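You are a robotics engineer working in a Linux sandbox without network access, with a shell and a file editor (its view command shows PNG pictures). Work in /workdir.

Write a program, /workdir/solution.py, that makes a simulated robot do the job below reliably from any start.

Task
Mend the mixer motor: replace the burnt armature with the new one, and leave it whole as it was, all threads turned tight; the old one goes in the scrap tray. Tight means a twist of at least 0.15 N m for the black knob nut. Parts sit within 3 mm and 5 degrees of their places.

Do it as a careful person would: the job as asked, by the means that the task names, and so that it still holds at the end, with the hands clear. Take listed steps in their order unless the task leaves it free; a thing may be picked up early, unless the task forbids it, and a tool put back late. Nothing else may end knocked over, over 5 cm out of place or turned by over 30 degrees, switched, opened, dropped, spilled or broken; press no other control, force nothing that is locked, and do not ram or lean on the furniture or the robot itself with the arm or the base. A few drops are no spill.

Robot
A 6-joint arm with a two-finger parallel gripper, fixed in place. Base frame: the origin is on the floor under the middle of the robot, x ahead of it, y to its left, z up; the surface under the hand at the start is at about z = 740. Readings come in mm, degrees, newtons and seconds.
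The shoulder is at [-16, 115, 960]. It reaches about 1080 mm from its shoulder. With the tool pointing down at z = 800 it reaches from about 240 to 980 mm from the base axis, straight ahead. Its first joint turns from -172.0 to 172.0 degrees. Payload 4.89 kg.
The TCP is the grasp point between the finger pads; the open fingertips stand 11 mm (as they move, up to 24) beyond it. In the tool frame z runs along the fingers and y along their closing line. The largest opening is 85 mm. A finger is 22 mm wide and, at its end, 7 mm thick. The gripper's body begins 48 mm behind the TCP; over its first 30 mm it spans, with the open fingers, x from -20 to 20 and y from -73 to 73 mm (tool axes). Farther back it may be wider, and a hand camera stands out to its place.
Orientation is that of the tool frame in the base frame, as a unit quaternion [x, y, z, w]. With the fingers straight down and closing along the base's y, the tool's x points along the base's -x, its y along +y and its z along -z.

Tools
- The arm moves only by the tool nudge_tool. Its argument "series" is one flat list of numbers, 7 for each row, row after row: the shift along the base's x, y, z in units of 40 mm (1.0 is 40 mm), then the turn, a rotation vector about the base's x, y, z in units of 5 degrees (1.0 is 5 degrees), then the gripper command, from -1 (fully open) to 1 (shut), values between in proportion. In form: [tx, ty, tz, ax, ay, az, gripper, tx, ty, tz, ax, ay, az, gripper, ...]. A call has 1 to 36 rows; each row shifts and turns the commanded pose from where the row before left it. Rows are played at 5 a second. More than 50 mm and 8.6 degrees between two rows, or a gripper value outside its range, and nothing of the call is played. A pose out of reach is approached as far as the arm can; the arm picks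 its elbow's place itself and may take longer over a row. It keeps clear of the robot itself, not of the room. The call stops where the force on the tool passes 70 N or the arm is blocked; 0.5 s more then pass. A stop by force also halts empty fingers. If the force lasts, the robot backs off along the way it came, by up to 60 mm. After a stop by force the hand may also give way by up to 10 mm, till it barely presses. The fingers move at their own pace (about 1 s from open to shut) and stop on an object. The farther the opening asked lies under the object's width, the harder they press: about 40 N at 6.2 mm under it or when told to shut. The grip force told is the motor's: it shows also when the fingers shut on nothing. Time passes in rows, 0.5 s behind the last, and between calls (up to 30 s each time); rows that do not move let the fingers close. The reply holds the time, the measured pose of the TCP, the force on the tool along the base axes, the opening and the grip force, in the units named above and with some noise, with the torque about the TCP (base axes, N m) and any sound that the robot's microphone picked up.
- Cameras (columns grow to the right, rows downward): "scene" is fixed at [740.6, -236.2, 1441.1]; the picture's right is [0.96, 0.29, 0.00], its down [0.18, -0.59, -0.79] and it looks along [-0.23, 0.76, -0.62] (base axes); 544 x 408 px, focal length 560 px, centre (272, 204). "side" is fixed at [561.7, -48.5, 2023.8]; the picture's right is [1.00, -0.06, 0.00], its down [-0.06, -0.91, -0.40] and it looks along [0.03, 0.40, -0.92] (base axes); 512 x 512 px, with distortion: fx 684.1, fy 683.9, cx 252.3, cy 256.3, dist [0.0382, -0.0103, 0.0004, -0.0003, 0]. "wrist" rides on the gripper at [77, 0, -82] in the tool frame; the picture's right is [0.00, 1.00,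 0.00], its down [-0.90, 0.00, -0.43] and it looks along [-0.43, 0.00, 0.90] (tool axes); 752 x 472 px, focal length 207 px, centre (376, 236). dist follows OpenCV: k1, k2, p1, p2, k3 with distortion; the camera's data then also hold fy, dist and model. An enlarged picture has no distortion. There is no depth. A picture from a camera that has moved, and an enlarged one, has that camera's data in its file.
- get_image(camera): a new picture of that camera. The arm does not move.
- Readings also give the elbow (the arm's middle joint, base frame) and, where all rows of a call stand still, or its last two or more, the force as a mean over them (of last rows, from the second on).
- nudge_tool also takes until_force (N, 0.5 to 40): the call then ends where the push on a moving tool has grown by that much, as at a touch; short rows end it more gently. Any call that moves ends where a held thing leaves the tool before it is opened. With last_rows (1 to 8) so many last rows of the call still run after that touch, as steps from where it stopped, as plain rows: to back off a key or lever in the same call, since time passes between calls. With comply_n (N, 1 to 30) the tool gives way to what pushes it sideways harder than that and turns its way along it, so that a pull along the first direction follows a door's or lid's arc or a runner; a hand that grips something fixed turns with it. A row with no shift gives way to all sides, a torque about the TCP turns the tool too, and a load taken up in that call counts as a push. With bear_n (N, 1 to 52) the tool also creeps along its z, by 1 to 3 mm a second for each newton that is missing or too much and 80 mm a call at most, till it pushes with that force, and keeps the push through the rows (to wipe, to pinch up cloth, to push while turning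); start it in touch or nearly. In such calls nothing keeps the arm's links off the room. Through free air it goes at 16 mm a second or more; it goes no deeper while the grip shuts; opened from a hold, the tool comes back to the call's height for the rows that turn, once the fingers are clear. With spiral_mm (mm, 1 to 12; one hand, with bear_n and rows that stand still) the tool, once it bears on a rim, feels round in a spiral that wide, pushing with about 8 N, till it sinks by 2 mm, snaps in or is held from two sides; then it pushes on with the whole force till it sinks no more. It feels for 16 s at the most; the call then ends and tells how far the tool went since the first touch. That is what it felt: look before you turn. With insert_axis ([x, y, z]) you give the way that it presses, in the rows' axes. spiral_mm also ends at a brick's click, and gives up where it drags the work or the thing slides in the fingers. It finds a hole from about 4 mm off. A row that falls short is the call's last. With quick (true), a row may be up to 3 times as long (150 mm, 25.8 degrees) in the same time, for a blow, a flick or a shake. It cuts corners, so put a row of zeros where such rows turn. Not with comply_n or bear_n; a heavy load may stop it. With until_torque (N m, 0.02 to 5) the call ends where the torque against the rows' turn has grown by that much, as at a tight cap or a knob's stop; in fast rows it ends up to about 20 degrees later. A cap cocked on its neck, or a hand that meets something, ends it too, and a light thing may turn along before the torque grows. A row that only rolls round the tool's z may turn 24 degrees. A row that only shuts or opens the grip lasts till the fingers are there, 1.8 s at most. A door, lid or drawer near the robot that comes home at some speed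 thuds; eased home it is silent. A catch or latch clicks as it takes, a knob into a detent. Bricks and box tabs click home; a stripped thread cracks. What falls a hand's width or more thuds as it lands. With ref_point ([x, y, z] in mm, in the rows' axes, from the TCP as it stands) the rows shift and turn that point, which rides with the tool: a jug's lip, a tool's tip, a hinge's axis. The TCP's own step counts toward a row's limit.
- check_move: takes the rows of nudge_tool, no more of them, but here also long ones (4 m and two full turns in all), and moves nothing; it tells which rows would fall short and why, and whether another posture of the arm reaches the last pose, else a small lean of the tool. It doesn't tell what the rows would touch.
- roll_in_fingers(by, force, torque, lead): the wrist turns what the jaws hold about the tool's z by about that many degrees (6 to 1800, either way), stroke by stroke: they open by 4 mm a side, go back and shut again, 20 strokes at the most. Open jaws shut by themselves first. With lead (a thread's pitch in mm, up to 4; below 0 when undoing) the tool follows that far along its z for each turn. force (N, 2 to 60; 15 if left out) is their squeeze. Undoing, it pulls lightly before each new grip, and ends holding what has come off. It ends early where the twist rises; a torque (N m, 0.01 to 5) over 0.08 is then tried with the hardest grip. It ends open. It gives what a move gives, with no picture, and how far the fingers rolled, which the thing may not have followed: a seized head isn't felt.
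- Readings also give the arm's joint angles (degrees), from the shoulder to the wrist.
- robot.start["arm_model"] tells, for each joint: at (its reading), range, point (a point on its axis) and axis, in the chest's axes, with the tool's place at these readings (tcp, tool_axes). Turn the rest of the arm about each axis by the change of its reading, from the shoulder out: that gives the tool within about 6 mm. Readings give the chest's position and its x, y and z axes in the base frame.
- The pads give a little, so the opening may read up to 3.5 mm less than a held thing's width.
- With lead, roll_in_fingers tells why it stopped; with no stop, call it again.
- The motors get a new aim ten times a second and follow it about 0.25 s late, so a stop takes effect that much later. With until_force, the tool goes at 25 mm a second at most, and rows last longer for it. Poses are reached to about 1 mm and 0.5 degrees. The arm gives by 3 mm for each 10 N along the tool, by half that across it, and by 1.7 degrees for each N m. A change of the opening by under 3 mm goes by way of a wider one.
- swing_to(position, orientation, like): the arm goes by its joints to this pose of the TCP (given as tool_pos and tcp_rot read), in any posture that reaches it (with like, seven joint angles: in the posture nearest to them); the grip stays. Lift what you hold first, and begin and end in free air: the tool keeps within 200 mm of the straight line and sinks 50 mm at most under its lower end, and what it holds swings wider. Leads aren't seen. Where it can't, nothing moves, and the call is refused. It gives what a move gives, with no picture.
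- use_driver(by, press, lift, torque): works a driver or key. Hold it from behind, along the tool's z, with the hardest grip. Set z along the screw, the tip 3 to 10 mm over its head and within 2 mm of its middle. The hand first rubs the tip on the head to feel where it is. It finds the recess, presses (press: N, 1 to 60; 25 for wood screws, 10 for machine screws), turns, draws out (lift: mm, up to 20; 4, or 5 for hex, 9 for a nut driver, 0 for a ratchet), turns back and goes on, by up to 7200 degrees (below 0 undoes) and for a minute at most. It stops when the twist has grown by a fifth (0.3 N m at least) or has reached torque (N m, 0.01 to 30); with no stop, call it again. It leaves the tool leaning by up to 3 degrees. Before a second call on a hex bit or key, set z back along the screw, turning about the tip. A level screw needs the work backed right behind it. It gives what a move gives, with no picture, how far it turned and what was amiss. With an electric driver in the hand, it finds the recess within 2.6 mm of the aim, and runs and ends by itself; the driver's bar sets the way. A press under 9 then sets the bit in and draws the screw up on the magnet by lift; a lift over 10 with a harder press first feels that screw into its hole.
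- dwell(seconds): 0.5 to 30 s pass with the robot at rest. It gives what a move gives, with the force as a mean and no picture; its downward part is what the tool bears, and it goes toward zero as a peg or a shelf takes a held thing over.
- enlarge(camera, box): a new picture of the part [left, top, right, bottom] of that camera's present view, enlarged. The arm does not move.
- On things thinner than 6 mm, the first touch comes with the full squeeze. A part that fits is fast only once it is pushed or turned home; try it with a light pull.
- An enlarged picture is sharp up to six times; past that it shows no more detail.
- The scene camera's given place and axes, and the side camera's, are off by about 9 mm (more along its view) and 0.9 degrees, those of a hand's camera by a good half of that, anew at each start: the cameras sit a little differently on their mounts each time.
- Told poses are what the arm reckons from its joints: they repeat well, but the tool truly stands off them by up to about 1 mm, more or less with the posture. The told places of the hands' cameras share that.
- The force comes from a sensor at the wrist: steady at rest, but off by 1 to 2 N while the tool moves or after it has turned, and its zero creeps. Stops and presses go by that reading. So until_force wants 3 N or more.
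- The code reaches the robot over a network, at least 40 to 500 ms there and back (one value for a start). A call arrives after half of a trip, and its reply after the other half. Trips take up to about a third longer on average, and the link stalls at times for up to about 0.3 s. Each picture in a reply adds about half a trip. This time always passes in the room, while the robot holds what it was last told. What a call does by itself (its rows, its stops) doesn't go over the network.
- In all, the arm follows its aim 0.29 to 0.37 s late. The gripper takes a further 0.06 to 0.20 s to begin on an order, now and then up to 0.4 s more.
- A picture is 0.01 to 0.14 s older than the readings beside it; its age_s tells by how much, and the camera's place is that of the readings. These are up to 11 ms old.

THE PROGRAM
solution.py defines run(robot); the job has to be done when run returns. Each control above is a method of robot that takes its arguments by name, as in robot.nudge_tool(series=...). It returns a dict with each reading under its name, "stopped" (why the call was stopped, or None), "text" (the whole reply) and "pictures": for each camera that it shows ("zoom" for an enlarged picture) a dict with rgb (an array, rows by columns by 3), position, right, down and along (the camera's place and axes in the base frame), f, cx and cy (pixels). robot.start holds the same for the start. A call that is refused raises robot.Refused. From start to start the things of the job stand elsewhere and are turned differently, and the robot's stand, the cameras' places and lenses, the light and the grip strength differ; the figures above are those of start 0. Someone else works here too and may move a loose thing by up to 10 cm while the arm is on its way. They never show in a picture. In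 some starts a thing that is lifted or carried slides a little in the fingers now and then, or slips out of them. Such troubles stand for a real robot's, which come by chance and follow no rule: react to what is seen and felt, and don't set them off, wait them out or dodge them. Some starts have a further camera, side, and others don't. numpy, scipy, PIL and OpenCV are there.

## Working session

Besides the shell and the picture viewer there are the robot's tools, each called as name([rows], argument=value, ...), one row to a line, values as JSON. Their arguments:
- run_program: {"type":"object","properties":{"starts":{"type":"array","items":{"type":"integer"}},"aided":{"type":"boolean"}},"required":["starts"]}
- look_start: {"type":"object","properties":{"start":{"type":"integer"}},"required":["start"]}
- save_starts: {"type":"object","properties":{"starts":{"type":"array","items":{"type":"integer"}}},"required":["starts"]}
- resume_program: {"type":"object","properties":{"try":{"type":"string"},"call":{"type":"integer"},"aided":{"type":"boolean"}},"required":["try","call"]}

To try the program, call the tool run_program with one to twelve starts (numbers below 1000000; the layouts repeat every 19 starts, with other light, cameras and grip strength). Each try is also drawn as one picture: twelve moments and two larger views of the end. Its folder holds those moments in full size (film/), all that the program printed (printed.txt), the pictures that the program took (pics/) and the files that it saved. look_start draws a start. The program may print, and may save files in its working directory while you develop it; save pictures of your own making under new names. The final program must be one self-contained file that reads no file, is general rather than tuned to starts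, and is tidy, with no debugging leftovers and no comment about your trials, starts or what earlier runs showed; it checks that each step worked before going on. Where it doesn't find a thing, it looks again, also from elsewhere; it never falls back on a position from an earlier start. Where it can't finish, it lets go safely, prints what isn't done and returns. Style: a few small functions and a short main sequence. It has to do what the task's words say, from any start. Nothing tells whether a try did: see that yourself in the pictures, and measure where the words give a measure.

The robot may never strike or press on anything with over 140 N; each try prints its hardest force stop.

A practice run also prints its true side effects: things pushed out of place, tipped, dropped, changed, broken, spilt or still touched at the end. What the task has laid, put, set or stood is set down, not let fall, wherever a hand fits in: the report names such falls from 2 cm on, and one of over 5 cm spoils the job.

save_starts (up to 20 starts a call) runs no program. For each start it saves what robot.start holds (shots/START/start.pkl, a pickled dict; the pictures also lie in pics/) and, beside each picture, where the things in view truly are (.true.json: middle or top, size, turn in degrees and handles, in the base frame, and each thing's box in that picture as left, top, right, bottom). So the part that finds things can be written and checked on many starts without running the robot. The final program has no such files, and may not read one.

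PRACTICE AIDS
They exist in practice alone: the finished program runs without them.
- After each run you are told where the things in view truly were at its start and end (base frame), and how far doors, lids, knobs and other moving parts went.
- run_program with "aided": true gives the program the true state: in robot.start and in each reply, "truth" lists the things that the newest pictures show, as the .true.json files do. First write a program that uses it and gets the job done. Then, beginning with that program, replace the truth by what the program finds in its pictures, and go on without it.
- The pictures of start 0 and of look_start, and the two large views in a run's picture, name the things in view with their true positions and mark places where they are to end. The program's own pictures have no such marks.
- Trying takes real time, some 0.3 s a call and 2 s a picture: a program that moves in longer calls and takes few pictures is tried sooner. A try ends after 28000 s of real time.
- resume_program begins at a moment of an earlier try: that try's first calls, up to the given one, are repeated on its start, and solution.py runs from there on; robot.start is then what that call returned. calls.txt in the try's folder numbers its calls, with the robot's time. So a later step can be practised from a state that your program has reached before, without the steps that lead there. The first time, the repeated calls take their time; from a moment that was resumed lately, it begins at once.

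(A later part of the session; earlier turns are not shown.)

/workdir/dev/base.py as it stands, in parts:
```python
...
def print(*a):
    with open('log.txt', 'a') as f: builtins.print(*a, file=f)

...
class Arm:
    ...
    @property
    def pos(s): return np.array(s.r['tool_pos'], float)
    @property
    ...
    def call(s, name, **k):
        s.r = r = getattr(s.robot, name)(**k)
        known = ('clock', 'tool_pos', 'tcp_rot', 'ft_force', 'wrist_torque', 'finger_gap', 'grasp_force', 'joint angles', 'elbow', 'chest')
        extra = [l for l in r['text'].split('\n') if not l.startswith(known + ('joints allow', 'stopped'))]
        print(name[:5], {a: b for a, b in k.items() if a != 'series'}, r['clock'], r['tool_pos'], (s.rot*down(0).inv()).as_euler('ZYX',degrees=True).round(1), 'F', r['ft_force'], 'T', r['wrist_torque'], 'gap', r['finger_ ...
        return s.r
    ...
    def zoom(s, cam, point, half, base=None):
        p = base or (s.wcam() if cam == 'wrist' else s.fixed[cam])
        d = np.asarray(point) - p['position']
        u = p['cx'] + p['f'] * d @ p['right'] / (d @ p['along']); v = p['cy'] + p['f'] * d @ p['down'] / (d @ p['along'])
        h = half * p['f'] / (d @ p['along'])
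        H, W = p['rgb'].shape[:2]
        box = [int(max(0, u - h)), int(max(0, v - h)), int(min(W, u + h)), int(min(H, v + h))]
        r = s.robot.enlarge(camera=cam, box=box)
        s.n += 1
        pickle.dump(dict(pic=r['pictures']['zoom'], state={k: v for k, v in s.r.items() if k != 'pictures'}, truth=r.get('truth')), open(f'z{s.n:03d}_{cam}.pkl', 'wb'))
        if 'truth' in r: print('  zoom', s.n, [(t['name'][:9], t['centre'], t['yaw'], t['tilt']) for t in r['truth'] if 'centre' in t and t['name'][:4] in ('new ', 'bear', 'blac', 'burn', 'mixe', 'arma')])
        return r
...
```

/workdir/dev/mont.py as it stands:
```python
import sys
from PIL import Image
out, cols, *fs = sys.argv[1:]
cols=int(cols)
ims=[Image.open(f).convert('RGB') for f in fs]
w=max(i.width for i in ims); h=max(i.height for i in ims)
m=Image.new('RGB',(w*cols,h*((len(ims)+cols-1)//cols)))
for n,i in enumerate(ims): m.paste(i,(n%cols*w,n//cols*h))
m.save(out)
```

```bash
cd /workdir; d=$(ls -d runs/* | tail -1); echo $d; cat $d/log.txt | grep -E "zoom|until|stopped|heard" | sed "s/('mixer.*//; s/\.0\b//g; s/the force on the tool changed.*//; s/\['mean.*//"; tail -4 $d/log.txt; cd $d/pics;  python3 /workdir/dev/mont.py /tmp/b.png 2 $(ls *zoom*.png | sed -n '2p;5p;4p;8p;9p;12p')
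```

```text
runs/007_start0
nudge {'until_force': 4} 425.2 [454.2, 227.7, 774.1] [-44.9  -0.1   0.1] F [0.6, 0.3, 0.8] T [-0.05, 0.07, 0.01] gap 24 40.2 j7 57.7 stopped in row 9: 
nudge {'until_force': 6} 436.3 [566.2, 355.4, 845.3] [-45.  -34.9   0.3] F [-0.2, 0, 1.2] T [0.05, 0.05, 0.01] gap 35.5 0.2 j7 78.1  
  zoom 1 [('new armat', [781, 332, 803], -63, 0), ('bearing b', [454, 228, 753], -45, 0), ('black kno', [489, 328, 750], -94, 0), ('black kno', [532, 235, 750], -46, 0), ('burnt arm', [574, 348, 807], -45, 0), 
  zoom 2 [('new armat', [781, 332, 803], -63, 0), ('bearing b', [454, 228, 753], -45, 0), ('black kno', [489, 328, 750], -94, 0), ('black kno', [532, 235, 750], -46, 0), ('burnt arm', [574, 348, 807], -45, 0), 
  zoom 3 [('new armat', [781, 332, 803], -63, 0), ('bearing b', [454, 228, 753], -45, 0), ('black kno', [489, 328, 750], -94, 0), ('black kno', [532, 235, 750], -46, 0), ('burnt arm', [574, 348, 935], -45, 0), 
  zoom 4 [('new armat', [781, 332, 803], -63, 0), ('bearing b', [454, 228, 753], -45, 0), ('black kno', [489, 328, 750], -94, 0), ('black kno', [532, 235, 750], -46, 0), ('burnt arm', [615, 517, 888], -131, 59), 
  zoom 5 [('new armat', [781, 332, 803], -63, 0), ('bearing b', [454, 228, 753], -45, 0), ('black kno', [489, 328, 750], -94, 0), ('black kno', [532, 235, 750], -46, 0), ('burnt arm', [615, 517, 888], -131, 58), 
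nudge {'until_force': 4} 452.6 [595, 492.2, 812] [-129.7   39.9    0.1] F [-0.3, -0.1, -4.6] T [-0.06, 0.01, 0] gap 22.8 39.5 j7 161.8 stopped in row 4: 
  zoom 6 [('new armat', [781, 332, 803], -63, 0), ('bearing b', [454, 228, 753], -45, 0), ('black kno', [489, 328, 750], -94, 0), ('black kno', [532, 235, 750], -46, 0), ('burnt arm', [614, 516, 783], -132, 50), 
  zoom 7 [('new armat', [781, 332, 803], -63, 0), ('bearing b', [454, 228, 753], -45, 0), ('black kno', [489, 328, 750], -94, 0), ('black kno', [532, 235, 750], -46, 0), ('burnt arm', [612, 511, 763], 143, 90), 
  zoom 8 [('new armat', [781, 332, 803], -63, 0), ('bearing b', [454, 228, 753], -45, 0), ('black kno', [489, 328, 750], -94, 0), ('black kno', [532, 235, 750], -46, 0), ('burnt arm', [612, 511, 763], 143, 90), 
  zoom 9 [('new armat', [781, 332, 803], -63, 0), ('bearing b', [454, 228, 753], -45, 0), ('black kno', [489, 328, 750], -94, 0), ('black kno', [532, 235, 750], -46, 0), ('burnt arm', [612, 511, 763], 143, 90), 
  zoom 10 [('new armat', [781, 332, 803], -63, 0), ('bearing b', [454, 228, 753], -45, 0), ('black kno', [489, 328, 750], -94, 0), ('black kno', [532, 235, 750], -46, 0), ('burnt arm', [612, 511, 763], 143, 90), 
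nudge {'until_force': 6} 476.3 [781, 331.8, 841.4] [-0.2  0.2  0.2] F [-0.1, 1, 0.7] T [-0.14, -0.01, 0.02] gap 40 0 j7 15  
  zoom 11 [('new armat', [781, 332, 931], -65, 0), ('bearing b', [454, 228, 753], -45, 0), ('black kno', [489, 328, 750], -94, 0), ('black kno', [532, 235, 750], -46, 0), ('burnt arm', [612, 511, 763], 143, 90), ('armature ', [781, 332, 749], -63, 0), 
  zoom 12 [('new armat', [575, 347, 861], -110, 0), ('bearing b', [454, 228, 753], -45, 0), ('black kno', [489, 328, 750], -94, 0), ('black kno', [532, 235, 750], -46, 0), ('burnt arm', [612, 511, 763], 143, 90), 
nudge {'until_force': 8} 491.8 [574.5, 347.9, 845.7] [-45.   0.  -0.] F [-0.9, -0.8, -3.1] T [0.05, 0, 0.02] gap 22.8 39.8 j7 66.6 stopped in row 21: 
  zoom 13 [('new armat', [575, 348, 807], -110, 0), ('bearing b', [454, 228, 753], -45, 0), ('black kno', [489, 328, 750], -94, 0), ('black kno', [532, 235, 750], -46, 0), ('burnt arm', [612, 511, 763], 143, 90), 
  zoom 14 [('new armat', [574, 348, 807], -110, 0), ('bearing b', [454, 228, 753], -45, 0), ('black kno', [489, 328, 750], -94, 0), ('black kno', [532, 235, 750], -46, 0), ('burnt arm', [612, 511, 763], 143, 90), 
nudge {'until_force': 8} 512.6 [573.9, 347.8, 857.1] [-45.   0.  -0.] F [0.2, 0.1, 0.8] T [0.03, 0.06, -0.02] gap 24 40.2 j7 66.6 stopped in row 19: 
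  zoom 15 [('new armat', [574, 348, 807], -110, 0), ('bearing b', [574, 348, 838], -45, 0), ('black kno', [489, 328, 750], -94, 0), ('black kno', [532, 235, 750], -46, 0), ('burnt arm', [612, 511, 763], 143, 90), 
  zoom 16 [('new armat', [574, 348, 807], -110, 0), ('bearing b', [574, 348, 837], -45, 0), ('black kno', [489, 328, 750], -94, 0), ('black kno', [532, 235, 750], -46, 0), ('burnt arm', [612, 511, 763], 143, 90), 
  zoom 17 [('new armat', [574, 348, 807], -110, 0), ('bearing b', [574, 348, 837], -45, 0), ('black kno', [489, 328, 750], -94, 0), ('black kno', [512, 242, 750], -122, 180), ('burnt arm', [612, 511, 763], 143, 90), 
nudge {'until_force': 5} 537 [613.5, 335.3, 871.9] [-156.5    0.1   -1. ] F [-0.1, -0.5, 0.4] T [0.06, -0.01, 0] gap 0 27.8 j7 175.4  
  zoom 18 [('new armat', [574, 348, 807], -110, 0), ('bearing b', [574, 348, 837], -45, 0), ('black kno', [489, 328, 750], -94, 0), ('black kno', [512, 242, 750], -122, 180), ('burnt arm', [612, 511, 763], 143, 90), 
nudge {'until_torque': 0.1} 538.1 [613.6, 334.4, 872] [-156.5    0.1   -1. ] F [-0.4, -0.1, -0.1] T [0.02, -0.06, 0.01] gap 0 28.5 j7 175.3  ['out of reach, approached as far as the arm can: row 1 (row 1: joint 6 at its end (1 is at the shoulder); short by 1 mm and 24 degrees)']
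  zoom 19 [('new armat', [574, 348, 807], -110, 0), ('bearing b', [574, 348, 837], -45, 0), ('black kno', [489, 328, 750], -94, 0), ('black kno', [512, 242, 750], -122, 180), ('burnt arm', [612, 511, 763], 143, 90), 
nudge {'until_torque': 0.1} 546.3 [614, 334.4, 871.6] [-156.9   -0.2   -0.9] F [-4.7, 2, -3.7] T [-0.44, -0.97, -0.09] gap 0 32.3 j7 175.7  []
  zoom 20 [('new armat', [574, 348, 807], -109, 0), ('bearing b', [573, 349, 837], -46, 0), ('black kno', [489, 328, 750], -94, 0), ('black kno', [512, 242, 750], -122, 180), ('burnt arm', [612, 511, 763], 143, 90), 
nudge {'until_torque': 0.1} 554.3 [613.7, 334.1, 871.6] [-156.8   -0.1   -0.8] F [-3.7, 1.3, 0.6] T [-0.56, -0.79, -0.05] gap 0 31.7 j7 175.6  []
  zoom 21 [('new armat', [574, 348, 807], -108, 0), ('bearing b', [574, 348, 837], -45, 0), ('black kno', [489, 328, 750], -94, 0), ('black kno', [512, 242, 750], -122, 180), ('burnt arm', [612, 511, 763], 143, 90), 
nudge {'until_torque': 0.1} 564 [615.6, 334.8, 868.3] [-156.6    0.1   -1.3] F [2.1, 4.9, -4.8] T [-0.41, -1.05, -0.06] gap 0 32.4 j7 175.3  []
  zoom 22 [('new armat', [573, 347, 807], -108, 1), ('bearing b', [572, 346, 838], -45, 1), ('black kno', [489, 328, 750], -94, 0), ('black kno', [512, 242, 750], -122, 180), ('burnt arm', [612, 511, 763], 143, 90), 
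nudge {} 567.7 [613.9, 335.7, 870.5] [-98.9   0.1  -1.3] F [-4.7, 1.3, -3.7] T [-0.43, -0.82, -0.05] gap 32.8 0.2 j7 117.9 stopped in row 6: the force on the tool passed its limit at 70 N (the readings are from af ['stops so far: 1, the hardest at 70 N']
nudge {'until_torque': 0.1} 569.1 [614.4, 334.8, 871.8] [-157.     0.1   -1.7] F [-0.6, -0.2, 2.3] T [-0.11, -0.18, 0.01] gap 0 32 j7 175.5  ['out of reach, approached as far as the arm can: row 3 (row 3: joint 6 at its end (1 is at the shoulder); short by 1 mm and 14 degrees)', 'stops so far: 1, the hardest at 70 N']
  zoom 23 [('new armat', [574, 348, 807], -108, 0), ('bearing b', [573, 348, 837], -45, 0), ('black kno', [489, 328, 750], -94, 0), ('black kno', [512, 242, 750], -122, 180), ('burnt arm', [612, 511, 763], 143, 90), 
nudge {'until_torque': 0.1} 577.5 [616.3, 335.7, 868.8] [-157.     0.3   -1.7] F [1.3, 4.3, -5.6] T [-0.36, -1.18, -0.08] gap 0 32.5 j7 175.6  ['stops so far: 1, the hardest at 70 N']
  zoom 24 [('new armat', [573, 347, 807], -106, 1), ('bearing b', [572, 347, 838], -45, 0), ('black kno', [489, 328, 750], -94, 0), ('black kno', [512, 242, 750], -122, 180), ('burnt arm', [612, 511, 763], 143, 90), 
nudge {'until_torque': 0.1} 588.2 [616.6, 335.3, 868.1] [-156.9    0.4   -1.4] F [1.2, 4.4, -6.5] T [-0.37, -1.11, -0.05] gap 0 28.7 j7 175.6  ['stops so far: 1, the hardest at 70 N']
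  zoom 25 [('new armat', [573, 347, 807], -105, 1), ('bearing b', [572, 347, 838], -45, 1), ('black kno', [489, 328, 750], -94, 0), ('black kno', [512, 242, 750], -122, 180), ('burnt arm', [612, 511, 763], 143, 90), 
nudge {'until_torque': 0.1} 598.4 [617.1, 335.3, 866.6] [-156.8    0.3   -1.6] F [1.9, 4.1, -5.8] T [-0.4, -1.15, -0.06] gap 0 32.4 j7 175.3  ['stops so far: 1, the hardest at 70 N']
  zoom 26 [('new armat', [574, 347, 807], -105, 1), ('bearing b', [573, 347, 838], -45, 0), ('black kno', [489, 328, 750], -94, 0), ('black kno', [512, 242, 750], -122, 180), ('burnt arm', [612, 511, 763], 143, 90), 
nudge {'until_torque': 0.1} 608.5 [616.9, 335.2, 865.6] [-157.     0.4   -1.5] F [1.2, 4, -7.3] T [-0.36, -1.21, -0.07] gap 0 30.5 j7 175.6  ['stops so far: 1, the hardest at 70 N']
  zoom 27 [('new armat', [573, 347, 807], -105, 1), ('bearing b', [573, 347, 838], -45, 0), ('black kno', [489, 328, 750], -94, 0), ('black kno', [512, 242, 750], -122, 180), ('burnt arm', [612, 511, 763], 143, 90), 
nudge {'until_torque': 0.1} 616.3 [616.5, 335.4, 865.9] [88.1 -0.4 -2.1] F [-0.1, 2.4, -1.5] T [-0.01, -0.18, 0] gap 0 30.9 j7 -68.6 stopped in row 4: the torque grew by the amount asked; the commanded pose is now the measu ['stops so far: 1, the hardest at 70 N']
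  zoom 28 [('new armat', [574, 348, 807], -105, 0), ('bearing b', [574, 347, 837], -47, 0), ('black kno', [489, 328, 750], -94, 0), ('black kno', [512, 242, 750], -122, 180), ('burnt arm', [612, 511, 763], 143, 90), 
nudge {} 617.4 [617.5, 334.6, 866.1] [86.1 -0.3 -2. ] F [0.1, 3.0, -1.9] T [-0.03, -0.19, -0.02] gap 0.0 31.0 j7 -66.9  ['stops so far: 1, the hardest at 70 N']
nudge {} 618.3 [617.6, 334.5, 866.1] [84.2 -0.1 -2.4] F [2.7, 2.0, -1.4] T [-0.01, -0.26, 0.03] gap 0.0 30.5 j7 -64.8  ['stops so far: 1, the hardest at 70 N']
nudge {} 619.3 [618.0, 334.4, 866.1] [82.2  0.1 -2. ] F [3.2, 1.6, -2.5] T [-0.02, -0.22, 0.02] gap 0.0 31.0 j7 -62.7  ['stops so far: 1, the hardest at 70 N']
nudge {} 620.2 [618.0, 334.3, 866.1] [80.3 -0.1 -2.3] F [3.1, 1.3, -1.2] T [0.02, -0.2, 0.02] gap 0.0 30.7 j7 -60.9  ['stops so far: 1, the hardest at 70 N']
```

View /tmp/b.png

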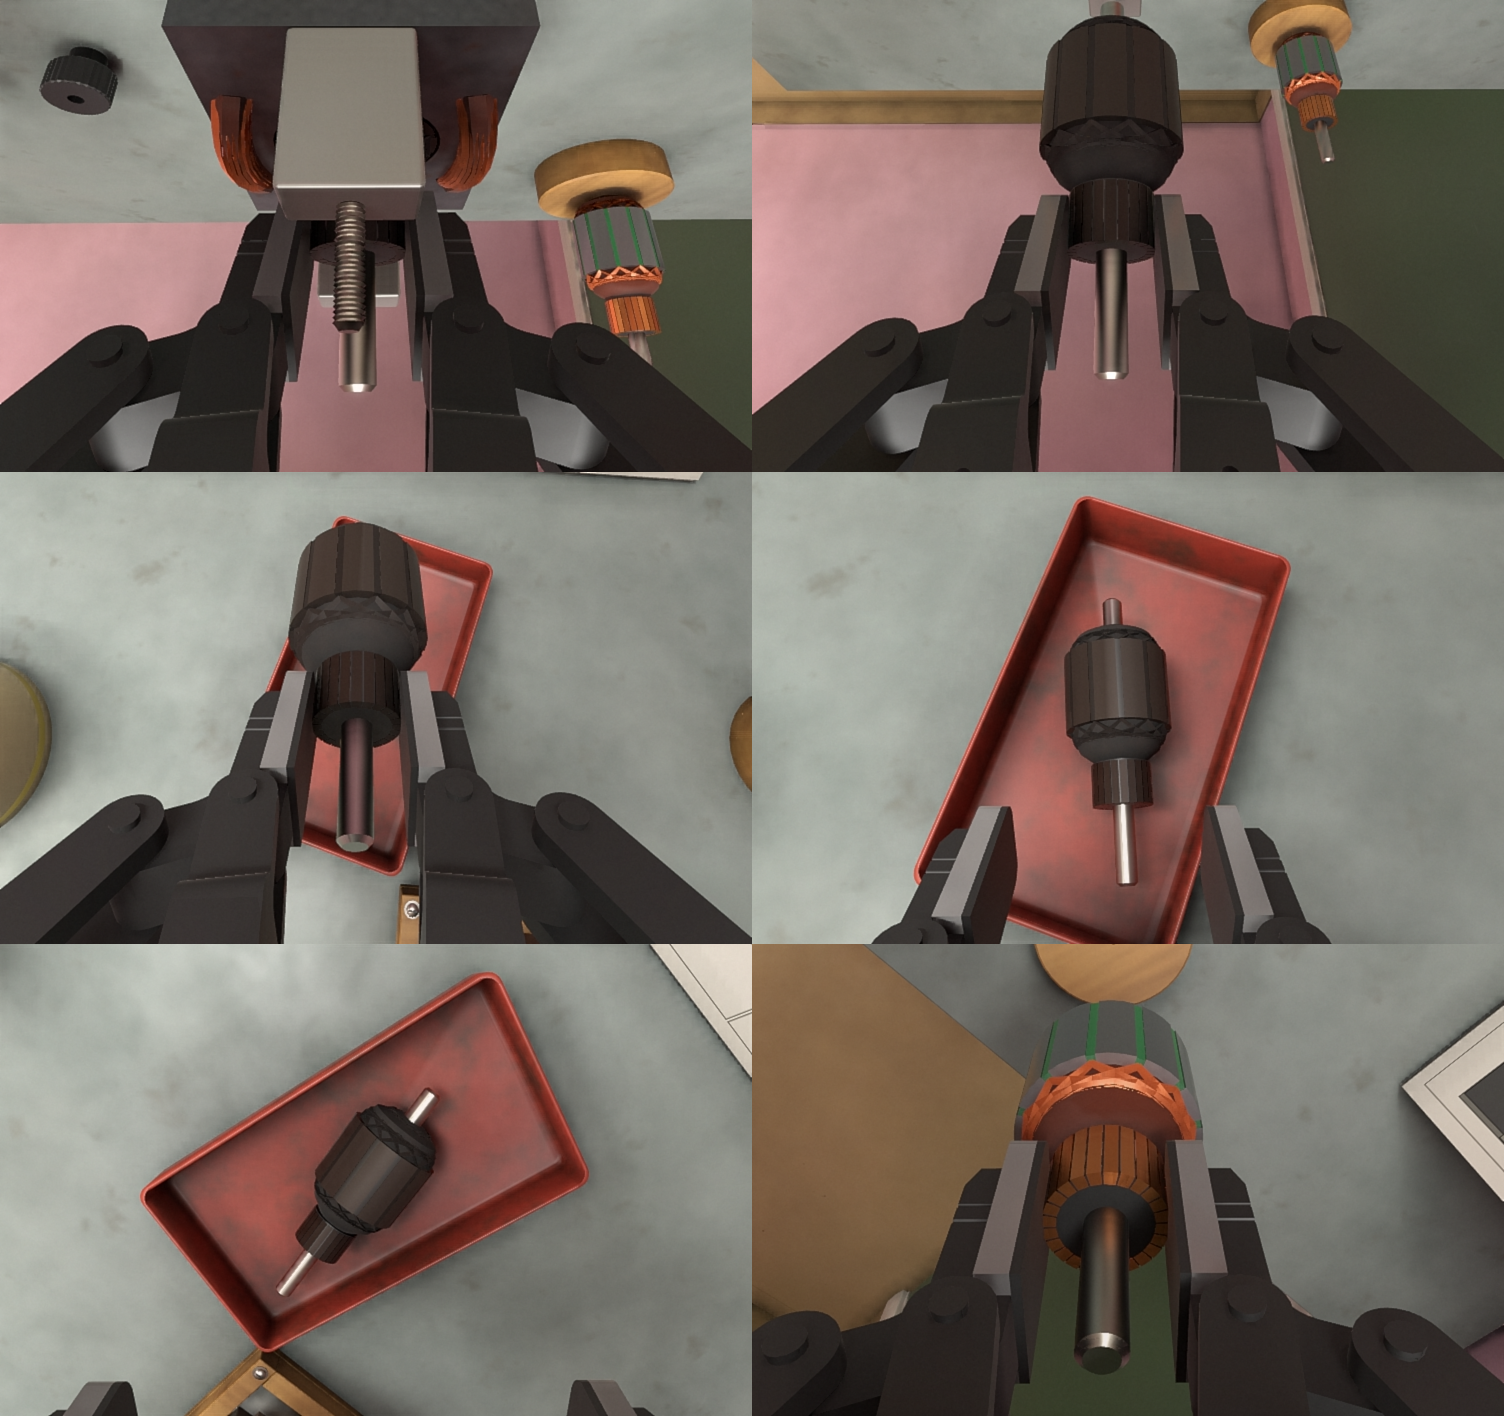

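```bash
cd /workdir; mkdir -p src
cat > src/geom.py <<'E'
import itertools

import cv2
import numpy as np
from scipy.spatial.transform import Rotation

X, Y, Z = np.eye(3)


# ---------------------------------------------------------------- poses (4 x 4, mm and degrees)

def shift(by):
    pose = np.eye(4)
    pose[:3, 3] = by
    return pose


def turn(by):
    pose = np.eye(4)
    pose[:3, :3] = cv2.Rodrigues(np.radians(by))[0]
    return pose


def moved(pose, points):
    return points @ pose[:3, :3].T + pose[:3, 3]


def rotvec(pose):
    return Rotation.from_matrix(pose[:3, :3]).as_rotvec(degrees=True)


def unit(vectors):
    return vectors / (np.linalg.norm(vectors, axis=-1, keepdims=True) + 1e-12)


def wrap(angle):
    return (angle + 180) % 360 - 180


def bearing(vector):
    return np.degrees(np.arctan2(vector[1], vector[0]))


def angle_between(a, b):
    return np.degrees(np.arccos(np.clip(unit(a) @ unit(b), -1, 1)))


inverse, norm = np.linalg.inv, np.linalg.norm


# ---------------------------------------------------------------- shapes

DIRECTIONS = 12
WARM, RED, DARK, GREY = range(DIRECTIONS, DIRECTIONS + 4)
SPRAY = unit(np.random.default_rng(0).normal(size=(4000, 3)))


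def ring(x, y, z, radius):
    """Points of a level circle, each with its tangent."""
    a = np.linspace(0, 2 * np.pi, int(16 + 2 * radius), endpoint=False)
    return np.c_[x + radius * np.cos(a), y + radius * np.sin(a), z + 0 * a, -np.sin(a), np.cos(a), 0 * a]


def line(a, b):
    """Points of a straight edge, each with its tangent."""
    points = np.linspace(a, b, int(5 + norm(b - a) / 3))[1:-1]
    return np.c_[points, np.tile(unit(b - a), (len(points), 1))]


class Solid:
    """A convex body: its bounding planes, its sharp edges and points strewn over its skin."""

    def __init__(self, middle, half, normals, offsets, edges, colour, cone=None):
        self.planes = np.c_[normals, -offsets - normals @ middle]
        rays = SPRAY[:int(20 + half @ np.roll(half, 1) / 4)] * half
        self.skin = middle + rays / (rays @ normals.T / offsets).max(1, keepdims=True)
        self.edges, self.colour, self.cone = np.vstack(edges), colour, cone

    def outline(self, eye):
        """The sharp edges and, for a round body, the two lines that bound it as seen from the eye."""
        if self.cone is None:
            return self.edges
        foot, top, r0, r1 = self.cone
        sight = eye - foot
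        cosine = (r0 + (r1 - r0) * sight[2] / (top - foot)[2]) / (norm(sight[:2]) + 1e-9)
        if abs(cosine) >= 1:
            return self.edges
        sides = [turn(Z * (bearing(sight) + s * np.degrees(np.arccos(cosine))))[:3, 0] for s in (1, -1)]
        return np.vstack([self.edges] + [line(foot + r0 * side, top + r1 * side) for side in sides])

    def hides(self, points, eye):
        here = points @ self.planes[:, :3].T + self.planes[:, 3] + 0.15
        there = self.planes @ np.r_[eye, 1] + 0.15
        cross = here / (here - there + 1e-12)
        enter = np.where(here > 0, np.where(there > 0, 2, cross), 0).max(1)
        leave = np.where((here <= 0) & (there > 0), cross, 1).min(1)
        return enter < leave

    def distance(self, points):
        return (points @ self.planes[:, :3].T + self.planes[:, 3]).max(1)


def block(xs, ys, zs, colour=GREY):
    corners = np.array(list(itertools.product(xs, ys, zs)), float)
    half = np.ptp(corners, axis=0) / 2
    edges = [line(a, b) for a, b in itertools.combinations(corners, 2) if (a != b).sum() == 1]
    return Solid(corners.mean(0), half, np.r_[np.eye(3), -np.eye(3)], np.r_[half, half], edges, colour)


def drum(zs, radii, colour=GREY, x=0.0):
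    (z0, z1), (r0, r1) = zs, np.broadcast_to(radii, 2)
    foot, top, radius = np.array([x, 0, z0]), np.array([x, 0, z1]), (r0 + r1) / 2
    sides = unit(ring(0, 0, (r0 - r1) / (z1 - z0), 1)[:, :3])
    offsets = np.r_[0.985 * radius * norm(sides[:, :2], axis=1), (z1 - z0) / 2, (z1 - z0) / 2]
    return Solid((foot + top) / 2, np.array([radius, radius, (z1 - z0) / 2]), np.vstack([sides, Z, -Z]), offsets,
                 [ring(x, 0, z0, r0), ring(x, 0, z1, r1)], colour, (foot, top, r0, r1))
E
cat > dev/measure.py <<'E'
import sys, pickle, glob
exec(open('/workdir/src/geom.py').read())
np.set_printoptions(precision=2, suppress=True, linewidth=180)
D = dict(nx=63, ny=48, nz=20, nw=11, sx=50, sy=35, s0=38, s1=68, p0=30, py=11, pz=100, bore=21, stud=118,
         bx0=10, bx1=50, by=12, b0=16, b1=24, b2=27, boss=12, bush=7, bh=4.5, sh=3.5, h0=14, h1=29, hy=7,
         neck=6.5, nk=7, nr=12, nh=3, cr=20, c0=28, c1=58, w0=19, w0r=13, w1=64, w1r=18, w2=70, w2r=12, cm=11.3, cm1=86, cmi=8.5, ch=1.2, chr=2.8,
         str=36, stz=19, tx=85, ty=47.5, tz=30, tw=3, sr=4)
def shapes(d):
    g = type('g', (), d)
    S = {}
    S['nest'] = ([block((-g.nx, g.nx), (s*(g.ny-g.nw), s*g.ny), (0, g.nz), WARM) for s in (1,-1)] + [block((s*(g.nx-g.nw), s*g.nx), (-g.ny, g.ny), (0, g.nz), WARM) for s in (1,-1)], [])
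    S['frame'] = ([block((-g.sx, g.sx), (-g.sy, g.sy), (g.s0, g.s1))] + [block((s*g.p0, s*g.sx), (-g.py, g.py), (10, g.pz)) for s in (1,-1)] + [drum((g.pz, g.stud), 2.4, x=s*40) for s in (1,-1)], [ring(0,0,g.s1,g.bore)])
    S['bridge'] = ([block((s*g.bx0, s*g.bx1), (-g.by, g.by), (g.b0, g.b1)) for s in (1,-1)] + [block((s*g.h0, s*g.h1), (-g.hy, g.hy), (0, g.b0), DARK) for s in (1,-1)] + [drum((g.b0, g.b2), g.boss)], [ring(0,0,g.b2,g.bush), ring(0,0,g.b2,g.bh), ring(40,0,g.b1,g.sh), ring(-40,0,g.b1,g.sh)])
    S['nut'] = ([drum((0, g.nk), g.neck, DARK), drum((g.nk, 20), g.nr, DARK)], [ring(0,0,20,g.nh)])
    S['arm'] = ([drum((0, 114-g.ch), g.sr), drum((114-g.ch, 114), (g.sr, g.chr)), drum((g.w0, g.c0), (g.w0r, g.w1r)), drum((g.c0, g.c1), g.cr), drum((g.c1, g.w1), g.w1r), drum((g.w1, g.w2), (g.w1r, g.w2r)), drum((g.w2, g.cm1), g.cm)], [ring(0,0,g.cm1,g.cmi)])
    S['stand'] = ([drum((0, g.stz), g.str)], [])
    S['tray'] = ([block((-g.tx, g.tx), (s*(g.ty-g.tw), s*g.ty), (0, g.tz), RED) for s in (1,-1)] + [block((s*(g.tx-g.tw), s*g.tx), (-g.ty, g.ty), (0, g.tz), RED) for s in (1,-1)] + [block((-g.tx,g.tx),(-g.ty,g.ty),(0,3))], [])
    return S
def hand(gap):
    tip = np.interp(gap, [0,24,50,70,85],[24,23.7,20.8,16,11]); h = gap/2
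    return [b for s in (1,-1) for b in (block((-11,11),(s*h,s*(h+7)),(tip-38,tip)), block((-8,8),(s*(h+7),s*(h+14)),(tip-40,tip-5)), block((-19,19),(s*(h+2),s*(h+30)),(tip-75,tip-42)))] + [block((-20,20),(-65,65),(-80,-48)), drum((-150,-78),42), block((55,100),(-23,23),(-115,-72))]
def cam(p):
    C = np.eye(4); C[:3,:3] = Rotation.from_matrix(np.c_[p['right'], p['down'], p['along']]).as_matrix(); C[:3,3] = p['position']; return C
def P(x,y,z,yaw=0,tilt=0): return shift([x,y,z+740]) @ turn(Z*yaw) @ turn(Y*tilt)
def delta(v): return shift(v[:3]) @ turn(v[3:])
def proj(p, C, pts):
    q = moved(inverse(C), pts); return q[:,:2]/q[:,2:]*p['f'] + [p['cx']-.5, p['cy']-.5]
def load(f):
    d = pickle.load(open(f,'rb')); p = d['pic']; s = d['state']
    T = shift(s['tool_pos']); T[:3,:3] = Rotation.from_quat(s['tcp_rot']).as_matrix()
    p['tool'] = T; p['gap'] = s['finger_gap']; p['img'] = cv2.GaussianBlur(np.sqrt(p['rgb'].astype(np.float32))*16,(0,0),.8); return p
# instances: name -> (pose, free dofs)
I = dict(m0=(P(574.1,347.9,0,-45),[0,1,5]), nest=(P(574.1,347.9,0,-45),[0,1,5]), m1=(P(574.1,347.4,0,-45),[0,1,5]), m2=(P(574.1,347.4,0,-45),[0,1,5]), b=(P(454,228,0,-45),[0,1,5]), n1=(P(531.7,234.9,0),[0,1]), n2=(P(489,328,0),[0,1]),
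  st=(P(781,332,0),[0,1]), tr=(P(617,518,0,31),[0,1,5]), old=(P(612,511,23,-127,90)@shift(-57*Z),[0,1,2,3,4]), a1=(P(574,347.5,10),[0,1,3,4]))
whole = [('nest','nest',np.eye(4)),('m0','frame',np.eye(4)),('m0','bridge',shift(84*Z)),('m0','nut',shift([40,0,108])),('m0','nut',shift([-40,0,108])),('m0','arm',shift(10*Z))]
E4=np.eye(4)
rest = [('st','stand',E4),('st','arm',shift(6*Z)),('tr','tray',E4)]
nuts = [('n1','nut',E4),('n2','nut',E4),('nest','nest',E4)]
nonut = nuts+[('m1','frame',E4),('m1','bridge',shift(84*Z)),('m1','arm',shift(10*Z))]
nobr = nuts+[('m1','frame',E4),('b','bridge',E4),('a1','arm',E4)]
empty = nuts+[('m2','frame',E4),('b','bridge',E4),('old','arm',E4)]
V = [(load(f'/workdir/runs/{r}_start0/z{i:03d}_wrist.pkl'), c+rest) for r,ii,c in (('003',(1,2,3,4,5),whole),('005',(9,11),nonut),('006',(4,5,6,7,8),nobr),('007',(7,8,9,10),empty)) for i in ii]
V.append((load('/workdir/runs/005_start0/z004_wrist.pkl'),[('n1','nut',E4)]))
import json
for i in (9,12,20,22):
    p=json.load(open(f'/workdir/runs/002_start0/pics/{i:03d}_zoom.json')); p['rgb']=cv2.imread(f'/workdir/runs/002_start0/pics/{i:03d}_zoom.png')[:,:,::-1].copy()
    p['tool']=cam(p)@inverse(cam(V[0][0]))@V[0][0]['tool']; p['gap']=85; p['img']=cv2.GaussianBlur(np.sqrt(p['rgb'].astype(np.float32))*16,(0,0),.8); V.append((p,whole+rest))
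def unpack(x):
    d = dict(zip(D, x[6:6+len(D)])); k = 6+len(D); T = {}
    for n,(pose,fr) in I.items():
        v = np.zeros(6); v[fr] = x[k:k+len(fr)]; k += len(fr); T[n] = pose @ delta(v)
    return delta(x[:6]), shapes(d), T
_ring, _line = ring, line
def ring(x,y,z,radius):
    a = np.linspace(0, 2*np.pi, 40, endpoint=False); return np.c_[x + radius*np.cos(a), y + radius*np.sin(a), z+0*a, -np.sin(a), np.cos(a), 0*a]
def line(a,b):
    p = np.linspace(a,b,16)[2:-2]; return np.c_[p, np.tile(unit(b-a),(len(p),1))]
def edges(x, vis=False, eyes=None):
    K,S,T = unpack(x); out=[]
    for n,(p,c) in enumerate(V):
        C = cam(p)@K; pts=[]; eye = C[:3,3] if eyes is None else eyes[n]
        for i,s,o in c:
            W=T[i]@o; e=np.vstack([b.outline(moved(inverse(W),eye)) for b in S[s][0]]+S[s][1]); pts.append(np.c_[moved(W,e[:,:3]), e[:,3:]@W[:3,:3].T])
        e=np.vstack(pts); uv=proj(p,C,e[:,:3])
        if not vis: out.append(uv); continue
        ok=(uv>3).all(1)&(uv<[748,468]).all(1)&(moved(inverse(C),e[:,:3])[:,2]>20)
        for W,bs in [(T[i]@o,S[s][0]) for i,s,o in c]+[(p['tool'],hand(p['gap'])[:-1])]:
            q=moved(inverse(W),e[:,:3]); ey=moved(inverse(W),C[:3,3])
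            for b in bs: ok[ok]=~b.hides(q[ok],ey)
        t=unit(proj(p,C,e[:,:3]+.1*e[:,3:])-uv); out.append((uv,t[:,::-1]*[1,-1],ok,eye))
    return out
x=np.r_[np.zeros(6),list(D.values()),np.zeros(sum(len(f) for _,f in I.values()))]; x[0]=4.5
def draw(x,ids,f):
    E=edges(x,True); ims=[]
    for i in ids:
        im=V[i][0]['rgb'][:,:,::-1].copy(); uv,n,ok,_=E[i]
        for a in uv[ok]: cv2.circle(im,(int(a[0]*16),int(a[1]*16)),12,(0,255,0),-1,cv2.LINE_AA,4)
        ims.append(im)
    cv2.imwrite(f,np.vstack([np.hstack(ims[i:i+2]) for i in range(0,len(ims),2)]))
x0=x.copy()
for it,(R,sd) in enumerate([(16,.01),(14,.01),(12,.05),(12,.2),(10,.5),(10,1),(8,2),(8,2),(6,2),(5,2),(4,2),(3,2),(3,2)]):
    E=edges(x,True); res=[]; wt=[]
    for (p,c),(uv,n,ok,_) in zip(V,E):
        s=np.arange(-R-1,R+1.1,.5); q=(uv[ok,None]+s[:,None]*n[ok,None]).astype(np.float32)
        prof=cv2.remap(p['img'],q[...,0],q[...,1],cv2.INTER_LINEAR,borderMode=cv2.BORDER_REPLICATE); g=norm(prof[:,2:]-prof[:,:-2],axis=2); s=s[2:-2]
        pk=(g[:,1:-1]>=g[:,2:])&(g[:,1:-1]>g[:,:-2]); sc=pk*np.minimum(g[:,1:-1],20)*np.exp(-(s/R)**2*1.5); j=sc.argmax(1); k=np.arange(len(j))
        a,b,cc=g[k,j],g[k,j+1],g[k,j+2]; r=s[j]+.25*(a-cc)/(a-2*b+cc-1e-6); res.append(np.clip(r,-R,R)); wt.append((sc.max(1)>3)*np.minimum(b/15,1)/(1+(r/(R/4))**2))
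    res=np.concatenate(res); wt=np.concatenate(wt); J=[]
    for k in range(len(x)):
        y=x.copy(); y[k]+=.01; J.append(np.concatenate([((u2-uv)*n).sum(1)[ok]/.01 for u2,(uv,n,ok,_) in zip(edges(y,eyes=[e[3] for e in E]),E)]))
    J=np.array(J).T; pr=np.full(len(x),.1); pr[6:6+len(D)]=1/sd**2*5
    x=x+1.3*np.linalg.solve(J.T@(J*wt[:,None])+np.diag(pr), J.T@(wt*res))
    print(it,x[:6],np.sqrt((wt*res**2).sum()/wt.sum()).round(2),wt.mean().round(2))
print({k:round(float(v),2) for k,v in zip(D,x[6:])}); print(x[6+len(D):])
print([ (inverse(p['tool'])@cam(p))[:3,3].round(2) for p,c in V[:8]])
draw(x,[1,19,9,21,12,15],'/tmp/b.png')
E
time python3 dev/measure.py
```

```text
0 [ 4.33  0.05 -2.33  0.01  0.13  0.06] 3.17 0.57
1 [ 4.09 -0.05 -3.68 -0.01  0.27  0.08] 2.46 0.63Traceback (most recent call last):
  File "/workdir/dev/measure.py", line 90, in <module>
    y=x.copy(); y[k]+=.01; J.append(np.concatenate([((u2-uv)*n).sum(1)[ok]/.01 for u2,(uv,n,ok,_) in zip(edges(y,eyes=[e[3] for e in E]),E)]))
                                                      ~~^~~
ValueError: operands could not be broadcast together with shapes (4856,2) (4880,2) 

real	0m14.362s
user	0m14.335s
sys	0m0.289s
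```

View /tmp/b.png

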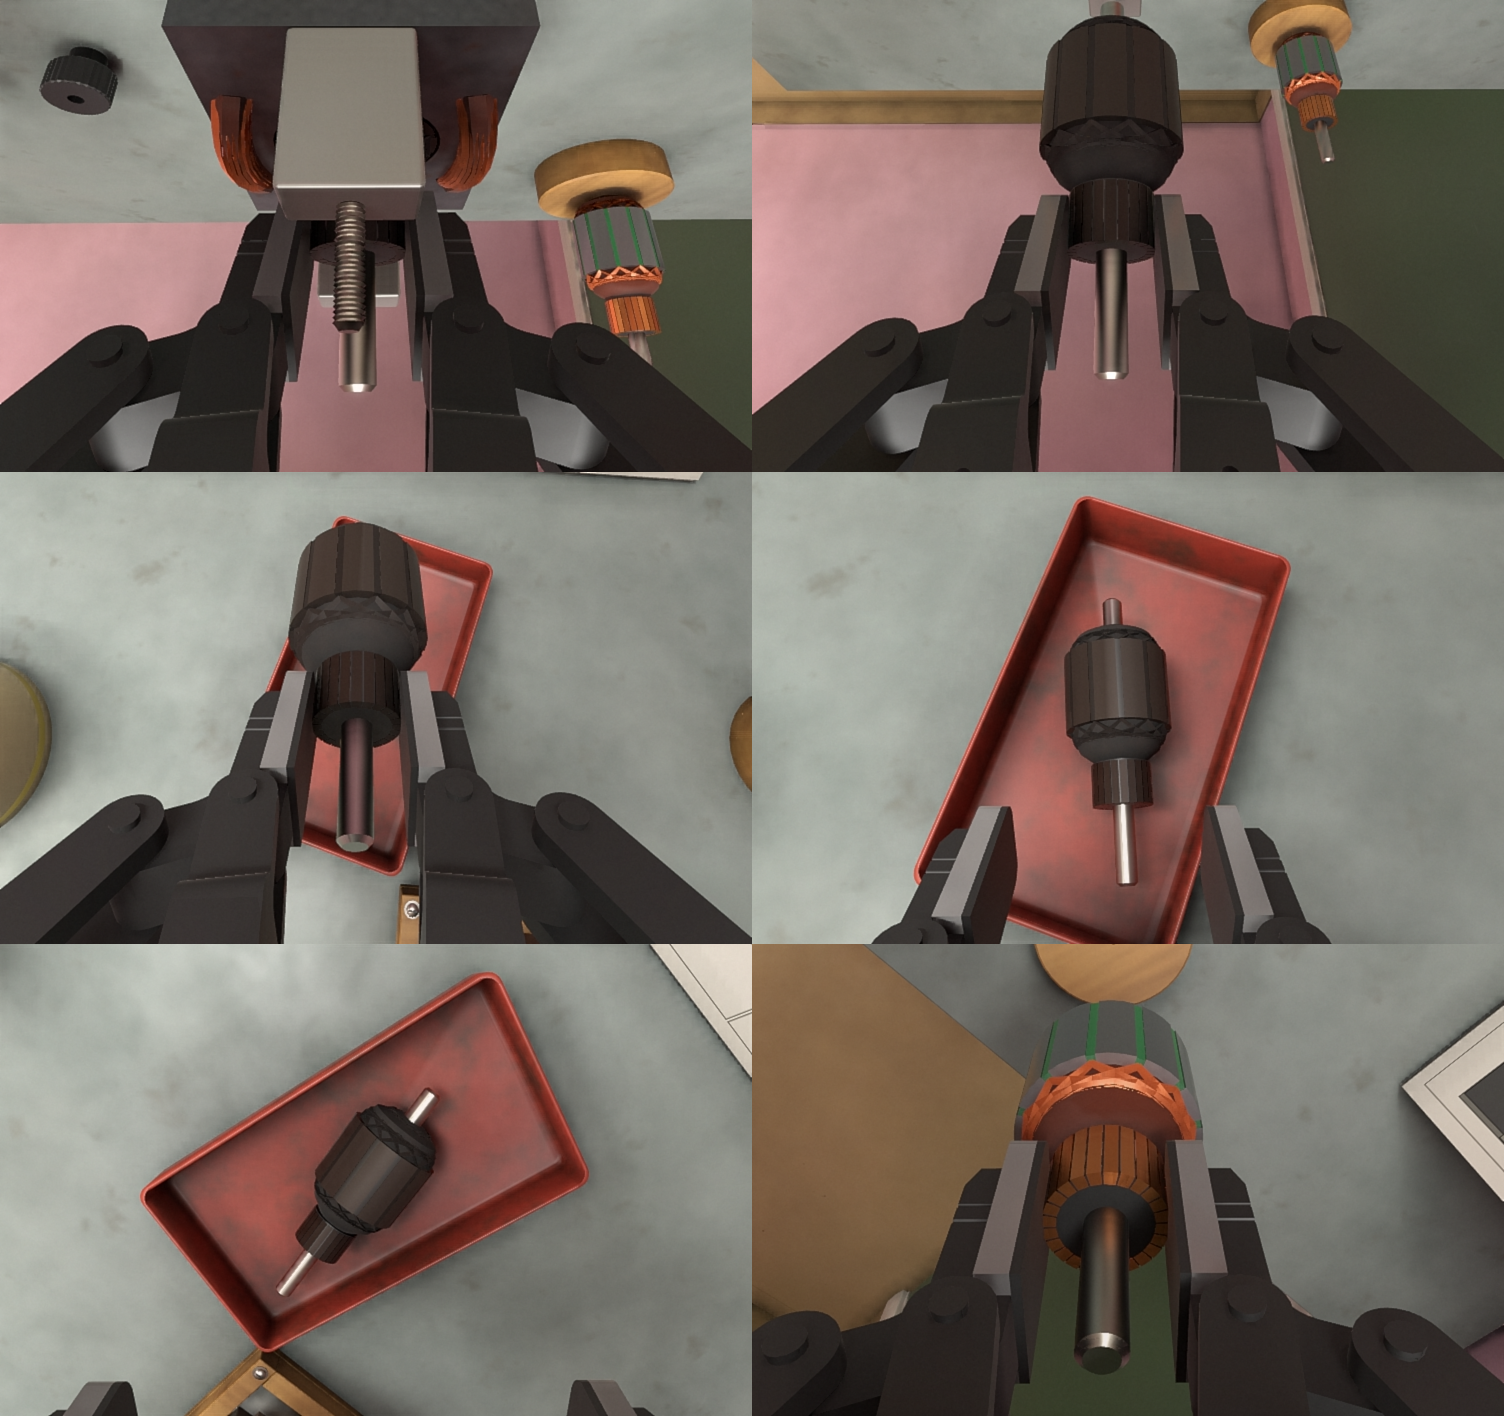

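```bash
cd /workdir; python3 - <<'E'
s=open('dev/measure.py').read()
s=s.replace("exec(open('/workdir/src/geom.py').read())","exec(open('/workdir/src/geom.py').read().replace('        if abs(cosine) >= 1:\\n            return self.edges\\n','        cosine = np.clip(cosine,-1,1)\\n'))")
s=s.replace("x[0]=4.5","x[0]=4; x[2]=-4")
open('dev/measure.py','w').write(s)
E
rm /tmp/b.png; time python3 dev/measure.py
```

```text
0 [ 3.97 -0.29 -4.47 -0.04  0.18  0.11] 3.22 0.57
1 [ 3.82 -0.28 -4.73 -0.03  0.33  0.12] 2.52 0.62
2 [ 3.58 -0.12 -4.7   0.02  0.46  0.06] 2.03 0.65
3 [ 3.37  0.04 -4.56  0.07  0.56  0.01] 1.78 0.7
4 [ 3.3   0.15 -4.54  0.1   0.59  0.01] 1.39 0.72
5 [ 3.32  0.2  -4.52  0.12  0.59 -0.  ] 1.3 0.74
6 [ 3.34  0.21 -4.48  0.13  0.58  0.  ] 1.09 0.71
7 [ 3.38  0.23 -4.45  0.13  0.57  0.01] 1.06 0.72
8 [ 3.41  0.24 -4.41  0.14  0.56  0.01] 0.84 0.7
9 [ 3.4   0.25 -4.41  0.14  0.56  0.01] 0.74 0.67
10 [ 3.39  0.24 -4.4   0.14  0.57  0.02] 0.64 0.63
11 [ 3.38  0.23 -4.38  0.14  0.57  0.02] 0.54 0.58
12 [ 3.38  0.22 -4.38  0.14  0.57  0.03] 0.53 0.58
{'nx': 61.85, 'ny': 47.82, 'nz': 19.49, 'nw': 11.59, 'sx': 47.96, 'sy': 34.98, 's0': 35.84, 's1': 66.04, 'p0': 32.6, 'py': 11.43, 'pz': 97.52, 'bore': 21.58, 'stud': 116.83, 'bx0': 8.89, 'bx1': 49.76, 'by': 11.83, 'b0': 14.14, 'b1': 23.77, 'b2': 27.16, 'boss': 12.04, 'bush': 6.99, 'bh': 4.45, 'sh': 3.65, 'h0': 14.75, 'h1': 30.66, 'hy': 5.33, 'neck': 6.91, 'nk': 8.63, 'nr': 12.33, 'nh': 2.94, 'cr': 20.53, 'c0': 25.79, 'c1': 56.2, 'w0': 20.14, 'w0r': 17.15, 'w1': 60.7, 'w1r': 18.66, 'w2': 69.08, 'w2r': 11.29, 'cm': 11.4, 'cm1': 84.92, 'cmi': 8.86, 'ch': 1.21, 'chr': 2.79, 'str': 35.95, 'stz': 17.81, 'tx': 83.2, 'ty': 45.73, 'tz': 29.19, 'tw': -0.58, 'sr': 4.02}
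[ 0.28  0.55  0.    0.15  0.51  0.04  0.27  0.36 -0.14  0.23  0.34 -0.11  0.1   0.61 -0.2   0.62  0.36  0.6   0.37  0.99  0.22  0.94 -0.73 -0.55  0.82  0.6  -0.2  -0.27 -0.55
  0.48  0.07  0.05  0.08]
[array([ 76.78,   0.41, -81.68]), array([ 76.27,   0.16, -81.61]), array([ 76.8 ,  -0.46, -81.4 ]), array([ 76.94,  -0.26, -81.56]), array([ 76.5 ,   0.16, -81.44]), array([ 76.61,  -0.11, -81.58]), array([ 76.57,   0.24, -81.39]), array([ 76.85,   0.76, -81.48])]Traceback (most recent call last):
  File "/workdir/dev/measure.py", line 96, in <module>
    draw(x,[1,19,9,21,12,15],'/tmp/b.png')
    ~~~~^^^^^^^^^^^^^^^^^^^^^^^^^^^^^^^^^^
  File "/workdir/dev/measure.py", line 76, in draw
    im=V[i][0]['rgb'][:,:,::-1].copy(); uv,n,ok,_=E[i]
       ~^^^
IndexError: list index out of range

real	1m24.522s
user	1m25.161s
sys	0m0.433s
```

View /tmp/b.png

```text
The path /tmp/b.png does not exist. Please provide a valid path.
```

```bash
cd /workdir; sed -i 's/draw(x,\[1,19,9,21,12,15\]/np.save("\/tmp\/x.npy",x); draw(x,[1,18,9,20,12,15]/; s/tx=85, ty=47.5, tz=30, tw=3/tx=85, ty=47.5, tz=30, tw=2/; s/s0=38, s1=68, p0=30, py=11, pz=100/s0=36, s1=66, p0=32.5, py=11.5, pz=98/; s/b0=16/b0=14/; s/sx=50/sx=48/; s/c0=28, c1=58, w0=19, w0r=13, w1=64/c0=26, c1=56, w0=19, w0r=15, w1=61/' dev/measure.py; python3 dev/measure.py | tail -5 | head -4; python3 - <<'E'
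import pickle,glob,numpy as np
from scipy.spatial.transform import Rotation as R
np.set_printoptions(precision=2, suppress=True, linewidth=180)
A=[]
for f in sorted(glob.glob('/workdir/runs/00[3567]*/z*wrist.pkl')):
    d=pickle.load(open(f,'rb')); p=d['pic']; s=d['state']
    C=R.from_matrix(np.c_[p['right'],p['down'],p['along']]); T=R.from_quat(s['tcp_rot'])
    A.append([*T.inv().apply(p['position']-s['tool_pos']),*(T.inv()*C).as_euler('ZXY',degrees=True)])
A=np.array(A); print(np.median(A,0),A.mean(0),A.std(0),len(A))
M=R.from_euler('ZXY',np.median(A,0)[3:],degrees=True)
for f in sorted(glob.glob('/workdir/runs/00[56]*/z*wrist.pkl')):
    d=pickle.load(open(f,'rb')); p=d['pic']; s=d['state']
    C=R.from_matrix(np.c_[p['right'],p['down'],p['along']]); T=C*M.inv()
    print(f[-25:], p['position']-T.apply([76.85,0,-81.55]), s['tool_pos'])
E
```

```text
12 [ 3.37  0.26 -4.37  0.15  0.57  0.02] 0.53 0.58
{'nx': 61.86, 'ny': 47.82, 'nz': 19.47, 'nw': 11.56, 'sx': 47.95, 'sy': 34.99, 's0': 35.81, 's1': 66.04, 'p0': 32.61, 'py': 11.88, 'pz': 97.4, 'bore': 21.58, 'stud': 116.84, 'bx0': 8.89, 'bx1': 49.75, 'by': 11.82, 'b0': 14.15, 'b1': 23.78, 'b2': 27.17, 'boss': 12.04, 'bush': 6.99, 'bh': 4.45, 'sh': 3.65, 'h0': 14.74, 'h1': 30.66, 'hy': 5.32, 'neck': 6.9, 'nk': 8.63, 'nr': 12.33, 'nh': 2.94, 'cr': 20.53, 'c0': 25.74, 'c1': 56.16, 'w0': 17.83, 'w0r': 15.85, 'w1': 58.77, 'w1r': 18.74, 'w2': 69.13, 'w2r': 11.32, 'cm': 11.41, 'cm1': 84.92, 'cmi': 8.86, 'ch': 1.21, 'chr': 2.79, 'str': 35.95, 'stz': 17.8, 'tx': 83.25, 'ty': 45.71, 'tz': 29.24, 'tw': -0.46, 'sr': 4.02}
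[ 0.28  0.55  0.    0.15  0.51  0.04  0.28  0.36 -0.16  0.22  0.34 -0.12  0.1   0.61 -0.2   0.62  0.36  0.59  0.34  0.99  0.22  0.91 -0.79 -0.64  0.79  0.59 -0.18 -0.28 -0.53
  0.49 -0.02  0.    0.07]
[ 76.92   0.01 -81.52  90.05 -25.48   0.05] [ 76.92  -0.01 -81.54  90.05 -25.49   0.03] [0.31 0.33 0.18 0.06 0.06 0.07] 52
005_start0/z001_wrist.pkl [602.59 319.16 890.35] [602.1, 319.0, 890.5]
005_start0/z003_wrist.pkl [602.7  319.57 910.14] [602.2, 319.1, 910.2]
005_start0/z004_wrist.pkl [532.26 235.15 794.74] [531.7, 234.9, 794.7]
005_start0/z005_wrist.pkl [546.63 375.88 888.65] [546.4, 375.4, 888.6]
005_start0/z007_wrist.pkl [546.96 375.98 908.22] [546.5, 375.5, 908.5]
005_start0/z008_wrist.pkl [461.63 305.01 795.21] [461.2, 304.9, 795.1]
005_start0/z009_wrist.pkl [574.88 348.2  899.71] [574.6, 348.0, 899.6]
005_start0/z011_wrist.pkl [574.69 347.54 899.71] [574.3, 347.4, 899.9]
006_start0/z001_wrist.pkl [574.28 347.48 858.13] [573.9, 347.4, 857.9]
006_start0/z002_wrist.pkl [574.45 347.56 904.72] [574.1, 347.6, 904.9]
006_start0/z004_wrist.pkl [454.43 227.67 809.61] [453.9, 227.1, 809.7]
006_start0/z005_wrist.pkl [454.45 226.98 809.75] [453.9, 226.9, 809.7]
006_start0/z006_wrist.pkl [427.32 199.6  800.2 ] [426.9, 199.3, 800.2]
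006_start0/z007_wrist.pkl [575.61 347.72 900.42] [575.2, 347.7, 900.0]
006_start0/z008_wrist.pkl [575.75 347.6  900.82] [575.4, 347.2, 900.4]
006_start0/z009_wrist.pkl [575.52 348.27 846.43] [575.3, 347.8, 846.1]
006_start0/z010_wrist.pkl [575.55 347.95 975.19] [575.2, 347.9, 975.1]
```

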